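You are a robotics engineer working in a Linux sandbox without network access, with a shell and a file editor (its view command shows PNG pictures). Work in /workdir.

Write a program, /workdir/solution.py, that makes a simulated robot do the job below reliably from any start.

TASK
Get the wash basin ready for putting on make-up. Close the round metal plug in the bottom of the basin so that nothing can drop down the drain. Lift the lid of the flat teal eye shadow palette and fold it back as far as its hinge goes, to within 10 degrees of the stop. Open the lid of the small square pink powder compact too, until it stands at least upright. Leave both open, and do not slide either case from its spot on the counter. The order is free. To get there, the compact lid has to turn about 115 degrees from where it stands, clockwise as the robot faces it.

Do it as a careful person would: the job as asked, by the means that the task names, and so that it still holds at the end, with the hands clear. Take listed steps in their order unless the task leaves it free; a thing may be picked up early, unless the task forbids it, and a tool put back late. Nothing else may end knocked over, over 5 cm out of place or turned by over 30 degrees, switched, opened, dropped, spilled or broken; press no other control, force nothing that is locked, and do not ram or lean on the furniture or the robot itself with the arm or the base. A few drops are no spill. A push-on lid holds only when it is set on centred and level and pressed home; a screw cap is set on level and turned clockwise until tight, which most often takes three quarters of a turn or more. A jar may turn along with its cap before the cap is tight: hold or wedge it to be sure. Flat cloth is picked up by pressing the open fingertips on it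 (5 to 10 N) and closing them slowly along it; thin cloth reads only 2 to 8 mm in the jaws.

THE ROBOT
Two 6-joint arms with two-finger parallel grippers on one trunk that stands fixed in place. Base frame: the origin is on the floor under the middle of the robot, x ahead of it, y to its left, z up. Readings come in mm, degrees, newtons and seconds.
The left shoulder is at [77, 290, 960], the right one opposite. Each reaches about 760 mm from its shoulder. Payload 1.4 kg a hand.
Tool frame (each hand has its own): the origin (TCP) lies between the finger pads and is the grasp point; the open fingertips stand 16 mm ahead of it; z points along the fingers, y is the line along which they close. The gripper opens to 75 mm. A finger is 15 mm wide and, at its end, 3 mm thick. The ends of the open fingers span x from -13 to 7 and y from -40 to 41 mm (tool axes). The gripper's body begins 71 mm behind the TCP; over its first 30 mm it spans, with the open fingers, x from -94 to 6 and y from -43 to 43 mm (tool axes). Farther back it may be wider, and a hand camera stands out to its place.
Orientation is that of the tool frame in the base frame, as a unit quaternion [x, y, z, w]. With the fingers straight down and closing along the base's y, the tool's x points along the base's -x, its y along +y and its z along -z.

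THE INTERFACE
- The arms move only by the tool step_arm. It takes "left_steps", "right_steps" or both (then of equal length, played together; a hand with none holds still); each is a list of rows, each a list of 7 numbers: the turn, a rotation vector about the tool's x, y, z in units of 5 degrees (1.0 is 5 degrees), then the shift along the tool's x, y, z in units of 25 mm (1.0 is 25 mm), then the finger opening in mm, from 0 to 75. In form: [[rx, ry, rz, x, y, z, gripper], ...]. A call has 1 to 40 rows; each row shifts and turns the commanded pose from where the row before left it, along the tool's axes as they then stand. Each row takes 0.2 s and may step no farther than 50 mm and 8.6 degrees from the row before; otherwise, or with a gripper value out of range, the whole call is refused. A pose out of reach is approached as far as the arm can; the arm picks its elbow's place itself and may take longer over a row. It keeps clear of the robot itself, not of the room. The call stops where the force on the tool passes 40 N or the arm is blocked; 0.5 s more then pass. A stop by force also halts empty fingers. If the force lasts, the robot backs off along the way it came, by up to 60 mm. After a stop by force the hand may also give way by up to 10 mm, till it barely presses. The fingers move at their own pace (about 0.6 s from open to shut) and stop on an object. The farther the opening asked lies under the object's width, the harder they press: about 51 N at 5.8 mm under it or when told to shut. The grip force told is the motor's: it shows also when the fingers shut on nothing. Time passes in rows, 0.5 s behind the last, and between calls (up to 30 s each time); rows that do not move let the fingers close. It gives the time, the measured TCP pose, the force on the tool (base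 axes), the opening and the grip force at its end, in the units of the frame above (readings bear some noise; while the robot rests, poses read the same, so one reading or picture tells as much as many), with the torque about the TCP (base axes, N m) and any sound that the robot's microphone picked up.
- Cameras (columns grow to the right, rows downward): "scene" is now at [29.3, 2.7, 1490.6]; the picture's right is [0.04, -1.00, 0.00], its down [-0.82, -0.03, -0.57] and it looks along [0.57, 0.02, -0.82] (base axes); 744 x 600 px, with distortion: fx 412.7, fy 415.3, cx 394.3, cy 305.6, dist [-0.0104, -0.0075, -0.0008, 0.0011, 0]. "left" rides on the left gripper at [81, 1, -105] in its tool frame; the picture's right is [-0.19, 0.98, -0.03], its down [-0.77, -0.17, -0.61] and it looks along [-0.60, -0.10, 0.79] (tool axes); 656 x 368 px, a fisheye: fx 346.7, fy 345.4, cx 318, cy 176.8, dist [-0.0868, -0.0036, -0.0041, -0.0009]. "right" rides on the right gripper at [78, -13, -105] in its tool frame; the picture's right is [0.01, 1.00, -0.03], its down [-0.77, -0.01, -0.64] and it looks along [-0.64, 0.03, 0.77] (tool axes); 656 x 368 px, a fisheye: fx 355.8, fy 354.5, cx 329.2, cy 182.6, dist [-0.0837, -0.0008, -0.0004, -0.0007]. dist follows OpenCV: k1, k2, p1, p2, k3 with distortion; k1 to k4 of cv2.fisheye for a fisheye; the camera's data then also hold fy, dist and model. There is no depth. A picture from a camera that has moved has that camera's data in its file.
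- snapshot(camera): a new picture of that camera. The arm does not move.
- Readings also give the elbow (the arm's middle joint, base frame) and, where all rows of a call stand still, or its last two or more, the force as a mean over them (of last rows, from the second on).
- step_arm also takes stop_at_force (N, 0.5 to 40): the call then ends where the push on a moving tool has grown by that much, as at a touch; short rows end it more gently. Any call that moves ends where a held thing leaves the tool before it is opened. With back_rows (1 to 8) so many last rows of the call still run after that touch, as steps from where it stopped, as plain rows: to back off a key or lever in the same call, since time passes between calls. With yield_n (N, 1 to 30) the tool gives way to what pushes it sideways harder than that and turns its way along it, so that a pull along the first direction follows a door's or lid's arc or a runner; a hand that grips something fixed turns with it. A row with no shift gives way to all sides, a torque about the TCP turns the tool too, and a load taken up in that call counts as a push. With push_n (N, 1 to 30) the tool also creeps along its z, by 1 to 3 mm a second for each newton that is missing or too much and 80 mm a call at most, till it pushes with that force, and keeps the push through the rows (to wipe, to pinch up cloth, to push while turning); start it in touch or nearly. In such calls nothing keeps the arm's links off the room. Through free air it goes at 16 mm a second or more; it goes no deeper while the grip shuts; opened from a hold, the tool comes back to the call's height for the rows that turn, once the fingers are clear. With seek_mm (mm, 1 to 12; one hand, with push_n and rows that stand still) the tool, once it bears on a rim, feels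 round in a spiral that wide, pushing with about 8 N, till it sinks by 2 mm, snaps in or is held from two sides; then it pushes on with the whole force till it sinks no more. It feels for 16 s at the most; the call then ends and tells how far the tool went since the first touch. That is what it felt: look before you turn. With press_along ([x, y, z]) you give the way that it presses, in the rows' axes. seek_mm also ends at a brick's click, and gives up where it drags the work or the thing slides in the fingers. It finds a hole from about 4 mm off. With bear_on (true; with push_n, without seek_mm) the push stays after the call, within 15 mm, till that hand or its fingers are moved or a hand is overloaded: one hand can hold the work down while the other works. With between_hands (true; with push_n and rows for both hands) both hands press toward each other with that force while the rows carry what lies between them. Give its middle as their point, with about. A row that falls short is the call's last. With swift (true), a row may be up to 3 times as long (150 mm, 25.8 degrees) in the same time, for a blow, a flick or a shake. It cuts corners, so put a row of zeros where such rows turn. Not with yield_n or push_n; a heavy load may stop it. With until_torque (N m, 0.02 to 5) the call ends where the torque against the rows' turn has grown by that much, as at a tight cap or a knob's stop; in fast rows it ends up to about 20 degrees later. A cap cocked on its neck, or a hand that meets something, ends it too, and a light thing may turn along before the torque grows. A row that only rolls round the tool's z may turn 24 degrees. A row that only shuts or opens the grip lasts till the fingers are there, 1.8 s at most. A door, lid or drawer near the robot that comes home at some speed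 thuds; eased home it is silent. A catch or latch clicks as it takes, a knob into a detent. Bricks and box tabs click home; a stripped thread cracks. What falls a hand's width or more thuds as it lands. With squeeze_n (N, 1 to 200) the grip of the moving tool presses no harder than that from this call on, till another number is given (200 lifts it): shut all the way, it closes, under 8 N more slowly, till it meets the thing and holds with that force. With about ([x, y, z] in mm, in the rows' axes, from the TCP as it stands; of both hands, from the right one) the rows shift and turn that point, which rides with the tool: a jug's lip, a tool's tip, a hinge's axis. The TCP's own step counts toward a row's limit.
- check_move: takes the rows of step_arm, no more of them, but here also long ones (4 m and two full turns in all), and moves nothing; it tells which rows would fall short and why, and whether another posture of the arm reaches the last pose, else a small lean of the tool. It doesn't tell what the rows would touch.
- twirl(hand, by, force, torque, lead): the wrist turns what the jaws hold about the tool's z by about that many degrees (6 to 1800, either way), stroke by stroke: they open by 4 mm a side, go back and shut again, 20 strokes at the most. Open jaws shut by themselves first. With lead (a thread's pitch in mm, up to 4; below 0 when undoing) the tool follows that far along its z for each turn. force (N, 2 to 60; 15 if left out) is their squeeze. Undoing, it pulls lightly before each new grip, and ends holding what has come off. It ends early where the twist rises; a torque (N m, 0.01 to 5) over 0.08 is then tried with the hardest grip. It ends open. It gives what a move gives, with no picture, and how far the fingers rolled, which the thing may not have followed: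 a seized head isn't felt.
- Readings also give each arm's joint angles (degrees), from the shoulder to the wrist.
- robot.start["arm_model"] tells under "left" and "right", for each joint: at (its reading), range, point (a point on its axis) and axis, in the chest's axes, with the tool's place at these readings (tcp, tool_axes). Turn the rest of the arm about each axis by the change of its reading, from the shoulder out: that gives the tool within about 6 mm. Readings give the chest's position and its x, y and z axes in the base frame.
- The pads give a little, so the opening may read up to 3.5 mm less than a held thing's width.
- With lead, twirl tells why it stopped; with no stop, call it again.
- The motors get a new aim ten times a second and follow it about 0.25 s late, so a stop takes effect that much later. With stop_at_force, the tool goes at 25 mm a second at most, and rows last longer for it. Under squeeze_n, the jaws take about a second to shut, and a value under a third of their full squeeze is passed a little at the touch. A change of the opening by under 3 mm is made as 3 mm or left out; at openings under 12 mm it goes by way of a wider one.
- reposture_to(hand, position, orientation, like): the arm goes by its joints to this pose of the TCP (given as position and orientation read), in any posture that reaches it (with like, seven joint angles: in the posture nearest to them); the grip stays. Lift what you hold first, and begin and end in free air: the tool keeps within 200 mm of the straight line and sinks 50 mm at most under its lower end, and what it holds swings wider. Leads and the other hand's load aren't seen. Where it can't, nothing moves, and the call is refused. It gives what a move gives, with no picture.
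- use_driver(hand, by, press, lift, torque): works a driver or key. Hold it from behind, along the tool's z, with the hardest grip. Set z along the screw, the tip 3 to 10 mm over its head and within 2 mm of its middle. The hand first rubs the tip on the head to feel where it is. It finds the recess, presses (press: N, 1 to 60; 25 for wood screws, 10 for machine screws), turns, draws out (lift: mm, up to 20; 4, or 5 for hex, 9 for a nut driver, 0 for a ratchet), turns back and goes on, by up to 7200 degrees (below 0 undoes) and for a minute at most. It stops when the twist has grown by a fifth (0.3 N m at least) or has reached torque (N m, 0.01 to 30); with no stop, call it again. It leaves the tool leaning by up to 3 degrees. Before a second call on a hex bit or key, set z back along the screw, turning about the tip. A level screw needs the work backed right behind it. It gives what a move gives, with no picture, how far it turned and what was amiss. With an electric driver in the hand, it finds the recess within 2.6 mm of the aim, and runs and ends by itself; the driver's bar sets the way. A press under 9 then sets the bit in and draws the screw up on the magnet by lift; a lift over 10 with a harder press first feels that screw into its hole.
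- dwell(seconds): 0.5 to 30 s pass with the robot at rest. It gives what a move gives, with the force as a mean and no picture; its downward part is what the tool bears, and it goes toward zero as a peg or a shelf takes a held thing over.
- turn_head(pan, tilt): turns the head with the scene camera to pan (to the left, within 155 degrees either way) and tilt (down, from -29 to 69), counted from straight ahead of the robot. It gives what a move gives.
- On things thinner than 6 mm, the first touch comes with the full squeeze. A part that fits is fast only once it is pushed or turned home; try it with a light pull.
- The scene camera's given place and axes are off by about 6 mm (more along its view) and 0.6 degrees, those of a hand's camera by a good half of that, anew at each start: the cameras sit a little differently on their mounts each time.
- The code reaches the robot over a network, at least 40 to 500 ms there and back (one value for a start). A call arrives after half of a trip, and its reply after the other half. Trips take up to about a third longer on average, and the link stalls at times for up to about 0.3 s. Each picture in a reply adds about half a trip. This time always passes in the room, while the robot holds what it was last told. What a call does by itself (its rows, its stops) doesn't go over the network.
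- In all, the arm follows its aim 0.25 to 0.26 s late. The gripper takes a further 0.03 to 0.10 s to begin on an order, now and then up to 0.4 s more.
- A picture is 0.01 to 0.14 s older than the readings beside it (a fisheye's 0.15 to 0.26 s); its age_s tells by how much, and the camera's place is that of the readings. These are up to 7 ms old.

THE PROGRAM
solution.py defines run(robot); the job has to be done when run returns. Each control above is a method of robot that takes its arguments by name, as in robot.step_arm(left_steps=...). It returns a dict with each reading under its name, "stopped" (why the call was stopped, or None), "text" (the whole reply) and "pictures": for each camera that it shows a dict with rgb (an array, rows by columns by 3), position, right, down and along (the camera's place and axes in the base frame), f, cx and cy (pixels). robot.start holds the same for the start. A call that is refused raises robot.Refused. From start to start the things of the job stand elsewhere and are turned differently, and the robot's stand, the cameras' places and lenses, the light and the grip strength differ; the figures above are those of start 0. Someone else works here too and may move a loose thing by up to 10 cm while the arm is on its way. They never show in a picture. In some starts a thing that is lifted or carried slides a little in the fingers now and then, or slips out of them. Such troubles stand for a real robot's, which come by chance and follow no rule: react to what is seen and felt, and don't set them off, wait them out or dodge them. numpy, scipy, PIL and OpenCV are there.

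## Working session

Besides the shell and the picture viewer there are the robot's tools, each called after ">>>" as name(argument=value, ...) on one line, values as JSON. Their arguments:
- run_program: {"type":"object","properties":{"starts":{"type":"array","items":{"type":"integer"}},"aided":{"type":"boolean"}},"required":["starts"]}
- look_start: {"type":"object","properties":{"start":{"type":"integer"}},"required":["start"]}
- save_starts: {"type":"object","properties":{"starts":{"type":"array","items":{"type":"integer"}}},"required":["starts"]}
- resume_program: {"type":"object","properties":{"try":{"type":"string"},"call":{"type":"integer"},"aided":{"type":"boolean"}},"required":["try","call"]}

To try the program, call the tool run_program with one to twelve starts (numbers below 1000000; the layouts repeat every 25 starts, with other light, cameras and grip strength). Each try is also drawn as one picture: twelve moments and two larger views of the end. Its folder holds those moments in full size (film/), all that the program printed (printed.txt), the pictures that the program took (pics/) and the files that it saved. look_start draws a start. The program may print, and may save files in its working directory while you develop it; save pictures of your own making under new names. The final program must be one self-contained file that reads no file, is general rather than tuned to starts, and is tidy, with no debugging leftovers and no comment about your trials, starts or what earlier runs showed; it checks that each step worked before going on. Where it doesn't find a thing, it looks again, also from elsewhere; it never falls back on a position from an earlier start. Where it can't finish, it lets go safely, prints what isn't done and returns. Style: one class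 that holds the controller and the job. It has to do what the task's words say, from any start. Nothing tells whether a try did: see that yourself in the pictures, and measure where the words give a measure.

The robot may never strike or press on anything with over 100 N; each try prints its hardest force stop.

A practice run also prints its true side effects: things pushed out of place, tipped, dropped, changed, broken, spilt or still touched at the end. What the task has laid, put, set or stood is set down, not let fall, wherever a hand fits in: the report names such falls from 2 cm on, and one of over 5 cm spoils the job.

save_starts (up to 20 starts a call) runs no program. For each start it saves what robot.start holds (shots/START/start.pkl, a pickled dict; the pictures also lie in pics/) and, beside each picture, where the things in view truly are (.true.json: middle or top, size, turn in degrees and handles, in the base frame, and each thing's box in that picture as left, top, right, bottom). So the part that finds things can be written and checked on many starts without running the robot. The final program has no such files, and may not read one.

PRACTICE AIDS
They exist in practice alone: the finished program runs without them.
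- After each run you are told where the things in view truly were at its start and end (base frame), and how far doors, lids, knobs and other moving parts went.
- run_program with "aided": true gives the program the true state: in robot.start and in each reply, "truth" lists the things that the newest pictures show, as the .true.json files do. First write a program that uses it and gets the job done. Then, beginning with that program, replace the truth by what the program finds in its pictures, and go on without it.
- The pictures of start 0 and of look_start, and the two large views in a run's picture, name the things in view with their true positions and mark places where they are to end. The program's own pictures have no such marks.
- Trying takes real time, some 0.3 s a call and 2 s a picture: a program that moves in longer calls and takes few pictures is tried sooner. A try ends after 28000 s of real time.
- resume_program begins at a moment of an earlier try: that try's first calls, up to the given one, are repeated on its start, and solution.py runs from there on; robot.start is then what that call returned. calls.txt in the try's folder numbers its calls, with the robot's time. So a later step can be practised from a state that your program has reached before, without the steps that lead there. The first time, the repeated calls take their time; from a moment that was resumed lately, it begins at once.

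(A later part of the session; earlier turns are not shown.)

>>> run_program(starts=[357,358,359,360,361,362,363,364,365,366,367,368])

```text
start 357: the program ran to its end; ended at 528 s after 323 calls; force stops 0; side effects: none; picture: runs/130_start357/film.png
truly, at the start (base frame, mm): basin stopper middle [560.0, -61.0, 693.0], slid to 14.0 (shut 0.0, open 14.0); compact lid middle [650.0, 217.0, 804.0], turned to -0.0 degrees (shut 0.0, open 115.0); compact lid middle [348.0, -160.0, 806.0], turned to -0.0 degrees (shut 0.0, open 115.0); soap pump middle [432.0, -236.0, 964.0], slid to -0.0 (shut 0.0, open 12.0); powder compact middle [348.0, -159.0, 796.0], turned 37.0 degrees; soap bottle middle [426.0, -241.0, 867.0], turned -171.0 degrees; small rubber duck middle [541.0, -282.0, 1050.0], turned -171.0 degrees; bath soap box middle [496.0, -332.0, 1047.0], turned -141.0 degrees; cold basin tap middle [591.0, -232.0, 839.0], turned to 0.0 degrees (shut 0.0, open 120.0); toothbrush middle [589.0, -283.0, 1122.0], turned -51.0 degrees; tip-out tray middle [464.0, 121.0, 657.0], turned to -0.0 degrees (shut 0.0, open 40.0); drain lift rod middle [645.0, -211.0, 861.0], slid to -0.0 (shut 0.0, open 20.0); eye shadow palette middle [650.0, 217.0, 795.0], turned -169.0 degrees; hot basin tap middle [677.0, -163.0, 839.0], turned to 0.0 degrees (shut 0.0, open 120.0)
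truly, at the end (base frame, mm): basin stopper middle [560.0, -61.0, 679.0], slid to 0.0 (shut 0.0, open 14.0); compact lid middle [654.0, 162.0, 830.0], turned to 115.0 degrees (shut 0.0, open 115.0); compact lid middle [321.0, -121.0, 825.0], turned to 115.0 degrees (shut 0.0, open 115.0); toothbrush middle [589.0, -283.0, 1122.0], turned -51.0 degrees; bath soap box middle [496.0, -332.0, 1047.0], turned -141.0 degrees; bathroom light switch middle [647.0, 357.0, 1195.0], turned to 50.0 degrees (shut 0.0, open 50.0); small rubber duck middle [541.0, -282.0, 1050.0], turned -171.0 degrees; fan switch middle [680.0, 316.0, 1185.0], turned to -0.0 degrees (shut 0.0, open 50.0); right mirror door middle [460.0, -305.0, 1720.0], slid to 0.0 (shut 0.0, open 225.0); soap pump middle [432.0, -236.0, 964.0], slid to -0.0 (shut 0.0, open 12.0)
truly, parts that move: basin stopper slides from 0 (shut) to 14 (open) mm: 14 at the start, -0 to 14 on the way, 0 at the end; compact lid turns from 0 (shut) to 115 (open) degrees: -0 at the start, -0 to -0 on the way, -0 at the end; compact lid turns from 0 (shut) to 115 (open) degrees: -0 at the start, -0 to -0 on the way, -0 at the end; soap pump slides from 0 (shut) to 12 (open) mm: -0 at the start, -0 to -0 on the way, -0 at the end; cold basin tap turns from 0 (shut) to 120 (open) degrees: 0 at the start, 0 to 0 on the way, 0 at the end; tip-out tray turns from 0 (shut) to 40 (open) degrees: -0 at the start, -0 to -0 on the way, -0 at the end; drain lift rod slides from 0 (shut) to 20 (open) mm: -0 at the start, -0 to 20 on the way, 20 at the end; hot basin tap turns from 0 (shut) to 120 (open) degrees: 0 at the start, 0 to 0 on the way, 0 at the end

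start 358: the program ran to its end; ended at 474 s after 300 calls; force stops 0; side effects: none; picture: runs/130_start358/film.png
truly, at the start (base frame, mm): basin stopper middle [593.0, -1.0, 706.0], slid to 14.0 (shut 0.0, open 14.0); compact lid middle [683.0, 240.0, 819.0], turned to -0.0 degrees (shut 0.0, open 115.0); compact lid middle [432.0, -170.0, 819.0], turned to -0.0 degrees (shut 0.0, open 115.0); powder compact middle [432.0, -170.0, 809.0], turned -41.0 degrees; soap pump middle [557.0, -199.0, 977.0], slid to -0.0 (shut 0.0, open 12.0); soap bottle middle [553.0, -205.0, 880.0], turned -156.0 degrees; tip-out tray middle [460.0, 156.0, 670.0], turned to -0.0 degrees (shut 0.0, open 40.0); bath soap box middle [589.0, -280.0, 1060.0], turned -129.0 degrees; small rubber duck middle [623.0, -221.0, 1063.0], turned -159.0 degrees; eye shadow palette middle [682.0, 240.0, 810.0], turned 26.0 degrees; cold basin tap middle [661.0, -162.0, 852.0], turned to 0.0 degrees (shut 0.0, open 120.0); toothbrush middle [669.0, -212.0, 1135.0], turned -39.0 degrees
truly, at the end (base frame, mm): basin stopper middle [593.0, -1.0, 692.0], slid to 0.0 (shut 0.0, open 14.0); compact lid middle [657.0, 285.0, 843.0], turned to 114.8 degrees (shut 0.0, open 115.0); compact lid middle [465.0, -135.0, 840.0], turned to 115.0 degrees (shut 0.0, open 115.0); toothbrush middle [669.0, -212.0, 1135.0], turned -39.0 degrees; bath soap box middle [589.0, -280.0, 1060.0], turned -129.0 degrees; bathroom light switch middle [588.0, 426.0, 1208.0], turned to 50.0 degrees (shut 0.0, open 50.0); small rubber duck middle [623.0, -221.0, 1063.0], turned -159.0 degrees; fan switch middle [629.0, 393.0, 1199.0], turned to -0.0 degrees (shut 0.0, open 50.0); soap pump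 middle [557.0, -199.0, 977.0], slid to -0.0 (shut 0.0, open 12.0); right mirror door middle [548.0, -261.0, 1733.0], slid to 0.0 (shut 0.0, open 225.0)
truly, parts that move: basin stopper slides from 0 (shut) to 14 (open) mm: 14 at the start, -0 to 14 on the way, 0 at the end; compact lid turns from 0 (shut) to 115 (open) degrees: -0 at the start, -0 to -0 on the way, -0 at the end; compact lid turns from 0 (shut) to 115 (open) degrees: -0 at the start, -0 to -0 on the way, -0 at the end; soap pump slides from 0 (shut) to 12 (open) mm: -0 at the start, -0 to -0 on the way, -0 at the end; tip-out tray turns from 0 (shut) to 40 (open) degrees: -0 at the start, -0 to -0 on the way, -0 at the end; cold basin tap turns from 0 (shut) to 120 (open) degrees: 0 at the start, 0 to 0 on the way, 0 at the end; bathroom light switch turns from 0 (shut) to 50 (open) degrees: 50 at the start, 50 to 50 on the way, 50 at the end; fan switch turns from 0 (shut) to 50 (open) degrees: -0 at the start, -0 to -0 on the way, -0 at the end

start 359: the program ran to its end; ended at 572 s after 310 calls; force stops 0; side effects: none; picture: runs/130_start359/film.png
truly, at the start (base frame, mm): basin stopper middle [623.0, -96.0, 701.0], slid to 14.0 (shut 0.0, open 14.0); compact lid middle [729.0, 208.0, 814.0], turned to -0.0 degrees (shut 0.0, open 115.0); compact lid middle [380.0, -108.0, 814.0], turned to -0.0 degrees (shut 0.0, open 115.0); powder compact middle [380.0, -108.0, 804.0], turned -58.0 degrees; soap pump middle [540.0, -289.0, 973.0], slid to -0.0 (shut 0.0, open 12.0); soap bottle middle [535.0, -296.0, 876.0], turned -154.0 degrees; bath soap box middle [562.0, -368.0, 1056.0], turned -141.0 degrees; small rubber duck middle [607.0, -317.0, 1059.0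], turned -171.0 degrees; cold basin tap middle [656.0, -267.0, 847.0], turned to 0.0 degrees (shut 0.0, open 120.0); tip-out tray middle [525.0, 85.0, 665.0], turned to -0.0 degrees (shut 0.0, open 40.0); toothbrush middle [654.0, -318.0, 1131.0], turned -51.0 degrees
truly, at the end (base frame, mm): basin stopper middle [623.0, -96.0, 687.0], slid to -0.0 (shut 0.0, open 14.0); compact lid middle [693.0, 245.0, 841.0], turned to 115.0 degrees (shut 0.0, open 115.0); compact lid middle [422.0, -79.0, 836.0], turned to 115.0 degrees (shut 0.0, open 115.0); toothbrush middle [654.0, -318.0, 1131.0], turned -51.0 degrees; bathroom light switch middle [706.0, 323.0, 1203.0], turned to 50.0 degrees (shut 0.0, open 50.0); bath soap box middle [562.0, -368.0, 1056.0], turned -141.0 degrees; small rubber duck middle [607.0, -317.0, 1059.0], turned -171.0 degrees; right mirror door middle [526.0, -341.0, 1729.0], slid to 0.0 (shut 0.0, open 225.0); fan switch middle [739.0, 282.0, 1194.0], turned to -0.0 degrees (shut 0.0, open 50.0)
truly, parts that move: basin stopper slides from 0 (shut) to 14 (open) mm: 14 at the start, -0 to 14 on the way, -0 at the end; compact lid turns from 0 (shut) to 115 (open) degrees: -0 at the start, -0 to -0 on the way, -0 at the end; compact lid turns from 0 (shut) to 115 (open) degrees: -0 at the start, -0 to -0 on the way, -0 at the end; soap pump slides from 0 (shut) to 12 (open) mm: -0 at the start, -0 to -0 on the way, -0 at the end; cold basin tap turns from 0 (shut) to 120 (open) degrees: 0 at the start, 0 to 0 on the way, 0 at the end; tip-out tray turns from 0 (shut) to 40 (open) degrees: -0 at the start, -0 to -0 on the way, -0 at the end; bathroom light switch turns from 0 (shut) to 50 (open) degrees: 50 at the start, 50 to 50 on the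 way, 50 at the end; fan switch turns from 0 (shut) to 50 (open) degrees: -0 at the start, -0 to -0 on the way, -0 at the end

start 360: the program ran to its end; ended at 532 s after 313 calls; force stops 0; side effects: none; picture: runs/130_start360/film.png
truly, at the start (base frame, mm): basin stopper middle [619.0, -71.0, 708.0], slid to 14.0 (shut 0.0, open 14.0); compact lid middle [701.0, 201.0, 820.0], turned to -0.0 degrees (shut 0.0, open 115.0); compact lid middle [364.0, -104.0, 820.0], turned to -0.0 degrees (shut 0.0, open 115.0); powder compact middle [364.0, -104.0, 811.0], turned -133.0 degrees; soap pump middle [589.0, -265.0, 980.0], slid to -0.0 (shut 0.0, open 12.0); soap bottle middle [583.0, -270.0, 882.0], turned -173.0 degrees; bath soap box middle [576.0, -346.0, 1062.0], turned -137.0 degrees; small rubber duck middle [617.0, -292.0, 1066.0], turned -167.0 degrees; tip-out tray middle [508.0, 103.0, 672.0], turned to -0.0 degrees (shut 0.0, open 40.0); cold basin tap middle [663.0, -239.0, 854.0], turned to 0.0 degrees (shut 0.0, open 120.0); toothbrush middle [665.0, -290.0, 1137.0], turned -47.0 degrees; drain lift rod middle [715.0, -214.0, 877.0], slid to -0.0 (shut 0.0, open 20.0); eye shadow palette middle [701.0, 201.0, 811.0], turned -164.0 degrees
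truly, at the end (base frame, mm): basin stopper middle [619.0, -71.0, 694.0], slid to 0.0 (shut 0.0, open 14.0); compact lid middle [715.0, 149.0, 847.0], turned to 114.9 degrees (shut 0.0, open 115.0); compact lid middle [393.0, -136.0, 842.0], turned to 107.1 degrees (shut 0.0, open 115.0); bathroom light switch middle [672.0, 353.0, 1210.0], turned to 50.0 degrees (shut 0.0, open 50.0); fan switch middle [708.0, 315.0, 1201.0], turned to -0.0 degrees (shut 0.0, open 50.0); toothbrush middle [665.0, -290.0, 1137.0], turned -47.0 degrees; bath soap box middle [576.0, -346.0, 1062.0], turned -137.0 degrees; right mirror door middle [538.0, -322.0, 1735.0], slid to 0.0 (shut 0.0, open 225.0); small rubber duck middle [617.0, -292.0, 1066.0], turned -167.0 degrees
truly, parts that move: basin stopper slides from 0 (shut) to 14 (open) mm: 14 at the start, -0 to 14 on the way, 0 at the end; compact lid turns from 0 (shut) to 115 (open) degrees: -0 at the start, -0 to -0 on the way, -0 at the end; compact lid turns from 0 (shut) to 115 (open) degrees: -0 at the start, -0 to -0 on the way, -0 at the end; soap pump slides from 0 (shut) to 12 (open) mm: -0 at the start, -0 to -0 on the way, -0 at the end; tip-out tray turns from 0 (shut) to 40 (open) degrees: -0 at the start, -0 to -0 on the way, -0 at the end; cold basin tap turns from 0 (shut) to 120 (open) degrees: 0 at the start, 0 to 0 on the way, 0 at the end; drain lift rod slides from 0 (shut) to 20 (open) mm: -0 at the start, -0 to 20 on the way, 20 at the end; bathroom light switch turns from 0 (shut) to 50 (open) degrees: 50 at the start, 50 to 50 on the way, 50 at the end

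start 361: the program ran to its end; ended at 662 s after 345 calls; force stops 0; side effects: none; picture: runs/130_start361/film.png
truly, at the start (base frame, mm): basin stopper middle [495.0, 409.0, 706.0], slid to 14.0 (shut 0.0, open 14.0); compact lid middle [454.0, 684.0, 819.0], turned to -0.0 degrees (shut 0.0, open 115.0); compact lid middle [473.0, 177.0, 818.0], turned to -0.0 degrees (shut 0.0, open 115.0); powder compact middle [473.0, 176.0, 809.0], turned 108.0 degrees; tip-out tray middle [291.0, 438.0, 670.0], turned to -0.0 degrees (shut 0.0, open 40.0); soap pump middle [631.0, 218.0, 978.0], slid to -0.0 (shut 0.0, open 12.0); hot basin tap middle [646.0, 444.0, 852.0], turned to 0.0 degrees (shut 0.0, open 120.0); cold basin tap middle [652.0, 334.0, 852.0], turned to 0.0 degrees (shut 0.0, open 120.0); drain lift rod middle [666.0, 390.0, 875.0], slid to -0.0 (shut 0.0, open 20.0); eye shadow palette middle [454.0, 684.0, 810.0], turned 161.0 degrees; small rubber duck middle [663.0, 265.0, 1064.0], turned -117.0 degrees; soap bottle middle [632.0, 211.0, 880.0], turned -118.0 degrees; fan switch middle [260.0, 728.0, 1199.0], turned to -0.0 degrees (shut 0.0, open 50.0); toothbrush middle [692.0, 302.0, 1135.0], turned 3.0 degrees; bath soap box middle [677.0, 198.0, 1060.0], turned -87.0 degrees; bathroom light switch middle [208.0, 725.0, 1208.0], turned to 50.0 degrees (shut 0.0, open 50.0)
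truly, at the end (base frame, mm): basin stopper middle [495.0, 409.0, 692.0], slid to -0.0 (shut 0.0, open 14.0); compact lid middle [434.0, 640.0, 846.0], turned to 115.0 degrees (shut 0.0, open 115.0); compact lid middle [438.0, 166.0, 836.0], turned to 115.0 degrees (shut 0.0, open 115.0); toothbrush middle [692.0, 302.0, 1135.0], turned 3.0 degrees; small rubber duck middle [663.0, 265.0, 1064.0], turned -117.0 degrees; bath soap box middle [677.0, 198.0, 1060.0], turned -87.0 degrees
truly, parts that move: basin stopper slides from 0 (shut) to 14 (open) mm: 14 at the start, -0 to 14 on the way, -0 at the end; compact lid turns from 0 (shut) to 115 (open) degrees: -0 at the start, -0 to -0 on the way, -0 at the end; compact lid turns from 0 (shut) to 115 (open) degrees: -0 at the start, -0 to -0 on the way, -0 at the end; tip-out tray turns from 0 (shut) to 40 (open) degrees: -0 at the start, -0 to -0 on the way, -0 at the end; soap pump slides from 0 (shut) to 12 (open) mm: -0 at the start, -0 to -0 on the way, -0 at the end; hot basin tap turns from 0 (shut) to 120 (open) degrees: 0 at the start, 0 to 0 on the way, 0 at the end; cold basin tap turns from 0 (shut) to 120 (open) degrees: 0 at the start, 0 to 0 on the way, 0 at the end; drain lift rod slides from 0 (shut) to 20 (open) mm: -0 at the start, -0 to 20 on the way, 20 at the end

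start 362: the program ran to its end; ended at 538 s after 293 calls; force stops 0; side effects: none; picture: runs/130_start362/film.png
truly, at the start (base frame, mm): basin stopper middle [627.0, -5.0, 702.0], slid to 14.0 (shut 0.0, open 14.0); compact lid middle [675.0, 276.0, 815.0], turned to -0.0 degrees (shut 0.0, open 115.0); compact lid middle [433.0, -132.0, 814.0], turned to -0.0 degrees (shut 0.0, open 115.0); powder compact middle [434.0, -132.0, 805.0], turned -71.0 degrees; soap pump middle [600.0, -232.0, 974.0], slid to -0.0 (shut 0.0, open 12.0); soap bottle middle [593.0, -236.0, 877.0], turned 174.0 degrees; tip-out tray middle [494.0, 152.0, 666.0], turned to -0.0 degrees (shut 0.0, open 40.0); bath soap box middle [623.0, -284.0, 1057.0], turned -129.0 degrees; small rubber duck middle [656.0, -225.0, 1060.0], turned -159.0 degrees
truly, at the end (base frame, mm): basin stopper middle [627.0, -5.0, 688.0], slid to -0.0 (shut 0.0, open 14.0); compact lid middle [644.0, 327.0, 843.0], turned to 115.0 degrees (shut 0.0, open 115.0); compact lid middle [471.0, -113.0, 834.0], turned to 115.0 degrees (shut 0.0, open 115.0); bathroom light switch middle [623.0, 422.0, 1204.0], turned to 50.0 degrees (shut 0.0, open 50.0); toothbrush middle [703.0, -216.0, 1132.0], turned -39.0 degrees; bath soap box middle [623.0, -284.0, 1057.0], turned -129.0 degrees; small rubber duck middle [656.0, -225.0, 1060.0], turned -159.0 degrees; fan switch middle [664.0, 389.0, 1195.0], turned to -0.0 degrees (shut 0.0, open 50.0)
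truly, parts that move: basin stopper slides from 0 (shut) to 14 (open) mm: 14 at the start, -0 to 14 on the way, -0 at the end; compact lid turns from 0 (shut) to 115 (open) degrees: -0 at the start, -0 to -0 on the way, -0 at the end; compact lid turns from 0 (shut) to 115 (open) degrees: -0 at the start, -0 to -0 on the way, -0 at the end; soap pump slides from 0 (shut) to 12 (open) mm: -0 at the start, -0 to -0 on the way, -0 at the end; tip-out tray turns from 0 (shut) to 40 (open) degrees: -0 at the start, -0 to -0 on the way, -0 at the end; bathroom light switch turns from 0 (shut) to 50 (open) degrees: 50 at the start, 50 to 50 on the way, 50 at the end; fan switch turns from 0 (shut) to 50 (open) degrees: -0 at the start, -0 to -0 on the way, -0 at the end; compact lid turns from 0 (shut) to 115 (open) degrees: -0 at the start, -0 to -0 on the way, -0 at the end

start 363: the program ran to its end; ended at 614 s after 338 calls; force stops 0; side effects: none; picture: runs/130_start363/film.png
truly, at the start (base frame, mm): basin stopper middle [592.0, -40.0, 704.0], slid to 14.0 (shut 0.0, open 14.0); compact lid middle [680.0, 248.0, 817.0], turned to -0.0 degrees (shut 0.0, open 115.0); compact lid middle [363.0, -113.0, 816.0], turned to -0.0 degrees (shut 0.0, open 115.0); powder compact middle [364.0, -113.0, 807.0], turned -132.0 degrees; soap pump middle [542.0, -267.0, 976.0], slid to -0.0 (shut 0.0, open 12.0); tip-out tray middle [481.0, 134.0, 668.0], turned to -0.0 degrees (shut 0.0, open 40.0); soap bottle middle [542.0, -275.0, 878.0], turned -123.0 degrees; bath soap box middle [550.0, -315.0, 1058.0], turned -137.0 degrees; small rubber duck middle [591.0, -261.0, 1062.0], turned -167.0 degrees; eye shadow palette middle [680.0,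 248.0, 807.0], turned 134.0 degrees; cold basin tap middle [637.0, -208.0, 850.0], turned to 0.0 degrees (shut 0.0, open 120.0)
truly, at the end (base frame, mm): basin stopper middle [592.0, -40.0, 690.0], slid to 0.0 (shut 0.0, open 14.0); compact lid middle [641.0, 208.0, 845.0], turned to 114.5 degrees (shut 0.0, open 115.0); compact lid middle [398.0, -141.0, 837.0], turned to 114.8 degrees (shut 0.0, open 115.0); bathroom light switch middle [645.0, 384.0, 1206.0], turned to 50.0 degrees (shut 0.0, open 50.0); fan switch middle [681.0, 346.0, 1197.0], turned to -0.0 degrees (shut 0.0, open 50.0); right mirror door middle [512.0, -291.0, 1731.0], slid to 0.0 (shut 0.0, open 225.0); toothbrush middle [638.0, -259.0, 1133.0], turned -47.0 degrees; bath soap box middle [550.0, -315.0, 1058.0], turned -137.0 degrees; small rubber duck middle [591.0, -261.0, 1062.0], turned -167.0 degrees
truly, parts that move: basin stopper slides from 0 (shut) to 14 (open) mm: 14 at the start, -0 to 14 on the way, 0 at the end; compact lid turns from 0 (shut) to 115 (open) degrees: -0 at the start, -0 to -0 on the way, -0 at the end; compact lid turns from 0 (shut) to 115 (open) degrees: -0 at the start, -0 to -0 on the way, -0 at the end; soap pump slides from 0 (shut) to 12 (open) mm: -0 at the start, -0 to -0 on the way, -0 at the end; tip-out tray turns from 0 (shut) to 40 (open) degrees: -0 at the start, -0 to -0 on the way, -0 at the end; cold basin tap turns from 0 (shut) to 120 (open) degrees: 0 at the start, 0 to 0 on the way, 0 at the end; bathroom light switch turns from 0 (shut) to 50 (open) degrees: 50 at the start, 50 to 50 on the way, 50 at the end; fan switch turns from 0 (shut) to 50 (open) degrees: -0 at the start, -0 to -0 on the way, -0 at the end

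start 364: the program ran to its end; ended at 501 s after 296 calls; force stops 0; side effects: none; picture: runs/130_start364/film.png
truly, at the start (base frame, mm): basin stopper middle [608.0, -11.0, 712.0], slid to 14.0 (shut 0.0, open 14.0); compact lid middle [743.0, 237.0, 823.0], turned to -0.0 degrees (shut 0.0, open 115.0); compact lid middle [405.0, -129.0, 824.0], turned to -0.0 degrees (shut 0.0, open 115.0); powder compact middle [405.0, -130.0, 815.0], turned -165.0 degrees; soap pump middle [551.0, -240.0, 983.0], slid to -0.0 (shut 0.0, open 12.0); soap bottle middle [548.0, -247.0, 886.0], turned -145.0 degrees; tip-out tray middle [487.0, 156.0, 676.0], turned to -0.0 degrees (shut 0.0, open 40.0); bath soap box middle [581.0, -288.0, 1066.0], turned -133.0 degrees; small rubber duck middle [619.0, -232.0, 1069.0], turned -163.0 degrees; cold basin tap middle [662.0, -176.0, 858.0], turned to 0.0 degrees (shut 0.0, open 120.0)
truly, at the end (base frame, mm): basin stopper middle [608.0, -11.0, 698.0], slid to 0.0 (shut 0.0, open 14.0); compact lid middle [733.0, 183.0, 849.0], turned to 115.0 degrees (shut 0.0, open 115.0); compact lid middle [413.0, -170.0, 845.0], turned to 114.9 degrees (shut 0.0, open 115.0); bathroom light switch middle [637.0, 415.0, 1214.0], turned to 50.0 degrees (shut 0.0, open 50.0); toothbrush middle [667.0, -227.0, 1141.0], turned -43.0 degrees; fan switch middle [674.0, 379.0, 1205.0], turned to -0.0 degrees (shut 0.0, open 50.0); bath soap box middle [581.0, -288.0, 1066.0], turned -133.0 degrees; small rubber duck middle [619.0, -232.0, 1069.0], turned -163.0 degrees; soap pump middle [551.0, -240.0, 983.0], slid to -0.0 (shut 0.0, open 12.0); right mirror door middle [542.0, -266.0, 1739.0], slid to 0.0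 (shut 0.0, open 225.0)
truly, parts that move: basin stopper slides from 0 (shut) to 14 (open) mm: 14 at the start, -0 to 14 on the way, 0 at the end; compact lid turns from 0 (shut) to 115 (open) degrees: -0 at the start, -0 to -0 on the way, -0 at the end; compact lid turns from 0 (shut) to 115 (open) degrees: -0 at the start, -0 to -0 on the way, -0 at the end; soap pump slides from 0 (shut) to 12 (open) mm: -0 at the start, -0 to -0 on the way, -0 at the end; tip-out tray turns from 0 (shut) to 40 (open) degrees: -0 at the start, -0 to -0 on the way, -0 at the end; cold basin tap turns from 0 (shut) to 120 (open) degrees: 0 at the start, 0 to 0 on the way, 0 at the end; bathroom light switch turns from 0 (shut) to 50 (open) degrees: 50 at the start, 50 to 50 on the way, 50 at the end; fan switch turns from 0 (shut) to 50 (open) degrees: -0 at the start, -0 to -0 on the way, -0 at the end

start 365: the program ran to its end; ended at 488 s after 306 calls; force stops 0; side effects: none; picture: runs/130_start365/film.png
truly, at the start (base frame, mm): basin stopper middle [636.0, -109.0, 702.0], slid to 14.0 (shut 0.0, open 14.0); compact lid middle [730.0, 193.0, 814.0], turned to -0.0 degrees (shut 0.0, open 115.0); compact lid middle [369.0, -129.0, 815.0], turned to -0.0 degrees (shut 0.0, open 115.0); body lotion bottle middle [149.0, -703.0, 841.0], turned -150.0 degrees; framed picture middle [192.0, -765.0, 921.0], turned -138.0 degrees; soap pump middle [549.0, -321.0, 974.0], slid to -0.0 (shut 0.0, open 12.0); sprayer trigger middle [312.0, -508.0, 686.0], turned to -0.0 degrees (shut 0.0, open 9.0); flush lever middle [188.0, -510.0, 686.0], turned to -0.0 degrees (shut 0.0, open 32.0); bidet sprayer middle [343.0, -527.0, 666.0], turned 132.0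 degrees; bath soap box middle [588.0, -384.0, 1056.0], turned -138.0 degrees; soap bottle middle [547.0, -328.0, 876.0], turned -137.0 degrees; powder compact middle [369.0, -129.0, 805.0], turned -3.0 degrees; tank lid middle [134.0, -712.0, 739.0], turned 132.0 degrees; small rubber duck middle [630.0, -330.0, 1060.0], turned -168.0 degrees
truly, at the end (base frame, mm): basin stopper middle [636.0, -109.0, 688.0], slid to 0.0 (shut 0.0, open 14.0); compact lid middle [707.0, 148.0, 840.0], turned to 114.7 degrees (shut 0.0, open 115.0); compact lid middle [370.0, -84.0, 837.0], turned to 115.0 degrees (shut 0.0, open 115.0); bathroom light switch middle [698.0, 313.0, 1204.0], turned to 50.0 degrees (shut 0.0, open 50.0); fan switch middle [733.0, 275.0, 1195.0], turned to -0.0 degrees (shut 0.0, open 50.0); toothbrush middle [678.0, -329.0, 1131.0], turned -48.0 degrees; right mirror door middle [550.0, -359.0, 1729.0], slid to 0.0 (shut 0.0, open 225.0)
truly, parts that move: basin stopper slides from 0 (shut) to 14 (open) mm: 14 at the start, -0 to 14 on the way, 0 at the end; compact lid turns from 0 (shut) to 115 (open) degrees: -0 at the start, -0 to -0 on the way, -0 at the end; compact lid turns from 0 (shut) to 115 (open) degrees: -0 at the start, -0 to -0 on the way, 0 at the end; soap pump slides from 0 (shut) to 12 (open) mm: -0 at the start, -0 to -0 on the way, -0 at the end; sprayer trigger turns from 0 (shut) to 9 (open) degrees: -0 at the start, -0 to -0 on the way, -0 at the end; flush lever turns from 0 (shut) to 32 (open) degrees: -0 at the start, -0 to -0 on the way, -0 at the end; bathroom light switch turns from 0 (shut) to 50 (open) degrees: 50 at the start, 50 to 50 on the way, 50 at the end; fan switch turns from 0 (shut) to 50 (open)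 degrees: -0 at the start, -0 to -0 on the way, -0 at the end

start 366: the program ran to its end; ended at 572 s after 328 calls; force stops 0; side effects: none; picture: runs/130_start366/film.png
truly, at the start (base frame, mm): basin stopper middle [576.0, -60.0, 710.0], slid to 14.0 (shut 0.0, open 14.0); compact lid middle [758.0, 151.0, 823.0], turned to -0.0 degrees (shut 0.0, open 115.0); compact lid middle [348.0, -150.0, 822.0], turned to -0.0 degrees (shut 0.0, open 115.0); powder compact middle [348.0, -149.0, 813.0], turned -12.0 degrees; soap pump middle [550.0, -286.0, 981.0], slid to -0.0 (shut 0.0, open 12.0); soap bottle middle [543.0, -287.0, 884.0], turned 152.0 degrees; bath soap box middle [540.0, -336.0, 1064.0], turned -135.0 degrees; small rubber duck middle [580.0, -281.0, 1067.0], turned -165.0 degrees; tip-out tray middle [461.0, 111.0, 674.0], turned to -0.0 degrees (shut 0.0, open 40.0); cold basin tap middle [625.0, -227.0, 856.0], turned to 0.0 degrees (shut 0.0, open 120.0); toothbrush middle [628.0, -278.0, 1139.0], turned -45.0 degrees; drain lift rod middle [676.0, -200.0, 878.0], slid to -0.0 (shut 0.0, open 20.0); hot basin tap middle [703.0, -149.0, 856.0], turned to 0.0 degrees (shut 0.0, open 120.0); sprayer trigger middle [271.0, -473.0, 694.0], turned to -0.0 degrees (shut 0.0, open 9.0); bathroom light switch middle [619.0, 365.0, 1212.0], turned to 50.0 degrees (shut 0.0, open 50.0)
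truly, at the end (base frame, mm): basin stopper middle [576.0, -60.0, 696.0], slid to 0.0 (shut 0.0, open 14.0); compact lid middle [729.0, 104.0, 850.0], turned to 115.0 degrees (shut 0.0, open 115.0); compact lid middle [353.0, -111.0, 842.0], turned to 114.7 degrees (shut 0.0, open 115.0); bathroom light switch middle [619.0, 365.0, 1212.0], turned to 50.0 degrees (shut 0.0, open 50.0); fan switch middle [656.0, 328.0, 1202.0], turned to -0.0 degrees (shut 0.0, open 50.0); toothbrush middle [628.0, -278.0, 1139.0], turned -45.0 degrees; bath soap box middle [540.0, -336.0, 1064.0], turned -135.0 degrees; small rubber duck middle [580.0, -281.0, 1067.0], turned -165.0 degrees; right mirror door middle [502.0, -313.0, 1737.0], slid to 0.0 (shut 0.0, open 225.0)
truly, parts that move: basin stopper slides from 0 (shut) to 14 (open) mm: 14 at the start, -0 to 14 on the way, 0 at the end; compact lid turns from 0 (shut) to 115 (open) degrees: -0 at the start, -0 to -0 on the way, -0 at the end; compact lid turns from 0 (shut) to 115 (open) degrees: -0 at the start, -0 to -0 on the way, -0 at the end; soap pump slides from 0 (shut) to 12 (open) mm: -0 at the start, -0 to -0 on the way, -0 at the end; tip-out tray turns from 0 (shut) to 40 (open) degrees: -0 at the start, -0 to -0 on the way, -0 at the end; cold basin tap turns from 0 (shut) to 120 (open) degrees: 0 at the start, 0 to 0 on the way, 0 at the end; drain lift rod slides from 0 (shut) to 20 (open) mm: -0 at the start, -0 to 20 on the way, 20 at the end; hot basin tap turns from 0 (shut) to 120 (open) degrees: 0 at the start, 0 to 0 on the way, 0 at the end

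start 367: the program ran to its end; ended at 548 s after 302 calls; force stops 0; side effects: none; picture: runs/130_start367/film.png
truly, at the start (base frame, mm): basin stopper middle [489.0, 391.0, 705.0], slid to 14.0 (shut 0.0, open 14.0); compact lid middle [364.0, 652.0, 817.0], turned to -0.0 degrees (shut 0.0, open 115.0); compact lid middle [334.0, 196.0, 818.0], turned to -0.0 degrees (shut 0.0, open 115.0); powder compact middle [335.0, 196.0, 808.0], turned -96.0 degrees; tip-out tray middle [285.0, 423.0, 669.0], turned to -0.0 degrees (shut 0.0, open 40.0); soap pump middle [639.0, 196.0, 977.0], slid to -0.0 (shut 0.0, open 12.0); eye shadow palette middle [364.0, 652.0, 808.0], turned -118.0 degrees; small rubber duck middle [654.0, 244.0, 1063.0], turned -118.0 degrees; cold basin tap middle [644.0, 314.0, 851.0], turned to 0.0 degrees (shut 0.0, open 120.0); hot basin tap middle [641.0, 424.0, 851.0], turned to 0.0 degrees (shut 0.0, open 120.0); drain lift rod middle [660.0, 369.0, 874.0], slid to -0.0 (shut 0.0, open 20.0); soap bottle middle [637.0, 188.0, 879.0], turned -131.0 degrees; bath soap box middle [667.0, 177.0, 1059.0], turned -88.0 degrees; toothbrush middle [684.0, 281.0, 1134.0], turned 2.0 degrees; fan switch middle [258.0, 714.0, 1198.0], turned to -0.0 degrees (shut 0.0, open 50.0); flush lever middle [505.0, -209.0, 689.0], turned to -0.0 degrees (shut 0.0, open 32.0)
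truly, at the end (base frame, mm): basin stopper middle [489.0, 391.0, 691.0], slid to 0.0 (shut 0.0, open 14.0); compact lid middle [413.0, 633.0, 845.0], turned to 114.9 degrees (shut 0.0, open 115.0); compact lid middle [376.0, 193.0, 840.0], turned to 114.9 degrees (shut 0.0, open 115.0); toothbrush middle [684.0, 281.0, 1134.0], turned 2.0 degrees; small rubber duck middle [654.0, 244.0, 1063.0], turned -118.0 degrees; bath soap box middle [667.0, 177.0, 1059.0], turned -88.0 degrees
truly, parts that move: basin stopper slides from 0 (shut) to 14 (open) mm: 14 at the start, 0 to 14 on the way, 0 at the end; compact lid turns from 0 (shut) to 115 (open) degrees: -0 at the start, -0 to -0 on the way, -0 at the end; compact lid turns from 0 (shut) to 115 (open) degrees: -0 at the start, -0 to -0 on the way, -0 at the end; tip-out tray turns from 0 (shut) to 40 (open) degrees: -0 at the start, -0 to -0 on the way, -0 at the end; soap pump slides from 0 (shut) to 12 (open) mm: -0 at the start, -0 to -0 on the way, -0 at the end; cold basin tap turns from 0 (shut) to 120 (open) degrees: 0 at the start, 0 to 0 on the way, 0 at the end; hot basin tap turns from 0 (shut) to 120 (open) degrees: 0 at the start, 0 to 0 on the way, 0 at the end; drain lift rod slides from 0 (shut) to 20 (open) mm: -0 at the start, -0 to 20 on the way, 20 at the end

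start 368: the program ran to its end; ended at 559 s after 323 calls; force stops 0; side effects: none; picture: runs/130_start368/film.png
truly, at the start (base frame, mm): basin stopper middle [552.0, -23.0, 710.0], slid to 14.0 (shut 0.0, open 14.0); compact lid middle [758.0, 135.0, 825.0], turned to -0.0 degrees (shut 0.0, open 115.0); compact lid middle [314.0, -96.0, 822.0], turned to -0.0 degrees (shut 0.0, open 115.0); powder compact middle [315.0, -96.0, 813.0], turned -102.0 degrees; soap pump middle [468.0, -222.0, 982.0], slid to -0.0 (shut 0.0, open 12.0); soap bottle middle [462.0, -226.0, 885.0], turned -173.0 degrees; bath soap box middle [507.0, -298.0, 1065.0], turned -137.0 degrees; small rubber duck middle [549.0, -244.0, 1068.0], turned -167.0 degrees; tip-out tray middle [444.0, 152.0, 674.0], turned to -0.0 degrees (shut 0.0, open 40.0); cold basin tap middle [595.0, -191.0, 856.0], turned to 0.0 degrees (shut 0.0, open 120.0); toothbrush middle [596.0, -243.0, 1140.0], turned -47.0 degrees; hot basin tap middle [676.0, -117.0, 856.0], turned to 0.0 degrees (shut 0.0, open 120.0); sprayer trigger middle [232.0, -425.0, 694.0], turned to -0.0 degrees (shut 0.0, open 9.0)
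truly, at the end (base frame, mm): basin stopper middle [552.0, -23.0, 696.0], slid to 0.0 (shut 0.0, open 14.0); compact lid middle [718.0, 129.0, 852.0], turned to 115.0 degrees (shut 0.0, open 115.0); compact lid middle [357.0, -106.0, 842.0], turned to 115.0 degrees (shut 0.0, open 115.0); toothbrush middle [596.0, -243.0, 1140.0], turned -47.0 degrees; bath soap box middle [507.0, -298.0, 1065.0], turned -137.0 degrees; small rubber duck middle [549.0, -244.0, 1068.0], turned -167.0 degrees; bathroom light switch middle [611.0, 400.0, 1212.0], turned to 50.0 degrees (shut 0.0, open 50.0); soap pump middle [468.0, -222.0, 982.0], slid to -0.0 (shut 0.0, open 12.0); fan switch middle [646.0, 362.0, 1203.0], turned to -0.0 degrees (shut 0.0, open 50.0); right mirror door middle [469.0, -273.0, 1738.0], slid to 0.0 (shut 0.0, open 225.0)
truly, parts that move: basin stopper slides from 0 (shut) to 14 (open) mm: 14 at the start, 0 to 14 on the way, 0 at the end; compact lid turns from 0 (shut) to 115 (open) degrees: -0 at the start, -0 to -0 on the way, -0 at the end; compact lid turns from 0 (shut) to 115 (open) degrees: -0 at the start, -0 to -0 on the way, -0 at the end; soap pump slides from 0 (shut) to 12 (open) mm: -0 at the start, -0 to -0 on the way, -0 at the end; tip-out tray turns from 0 (shut) to 40 (open) degrees: -0 at the start, -0 to -0 on the way, -0 at the end; cold basin tap turns from 0 (shut) to 120 (open) degrees: 0 at the start, 0 to 0 on the way, 0 at the end; hot basin tap turns from 0 (shut) to 120 (open) degrees: 0 at the start, 0 to 0 on the way, 0 at the end; sprayer trigger turns from 0 (shut) to 9 (open) degrees: -0 at the start, -0 to -0 on the way, -0 at the end
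```

```bash
cd /workdir && cp solution.py /tmp/solution_run130.py; for s in 357 358 359 360 361 362 363 364 365 366 367 368; do echo "== $s"; cat runs/130_start$s/printed.txt | cut -c1-220; done; ls runs/130_start368 runs/130_start368/film
```

```text
== 357
== 358
== 359
== 360
== 361
== 362
== 363
== 364
== 365
== 366
== 367
== 368
runs/130_start368:
calls.txt
film
film.png
pics
printed.txt
solution.py

runs/130_start368/film:
00_0s.png
01_31s.png
02_55s.png
03_78s.png
04_101s.png
05_165s.png
06_207s.png
07_265s.png
08_332s.png
09_459s.png
10_541s.png
11_559s.png
```

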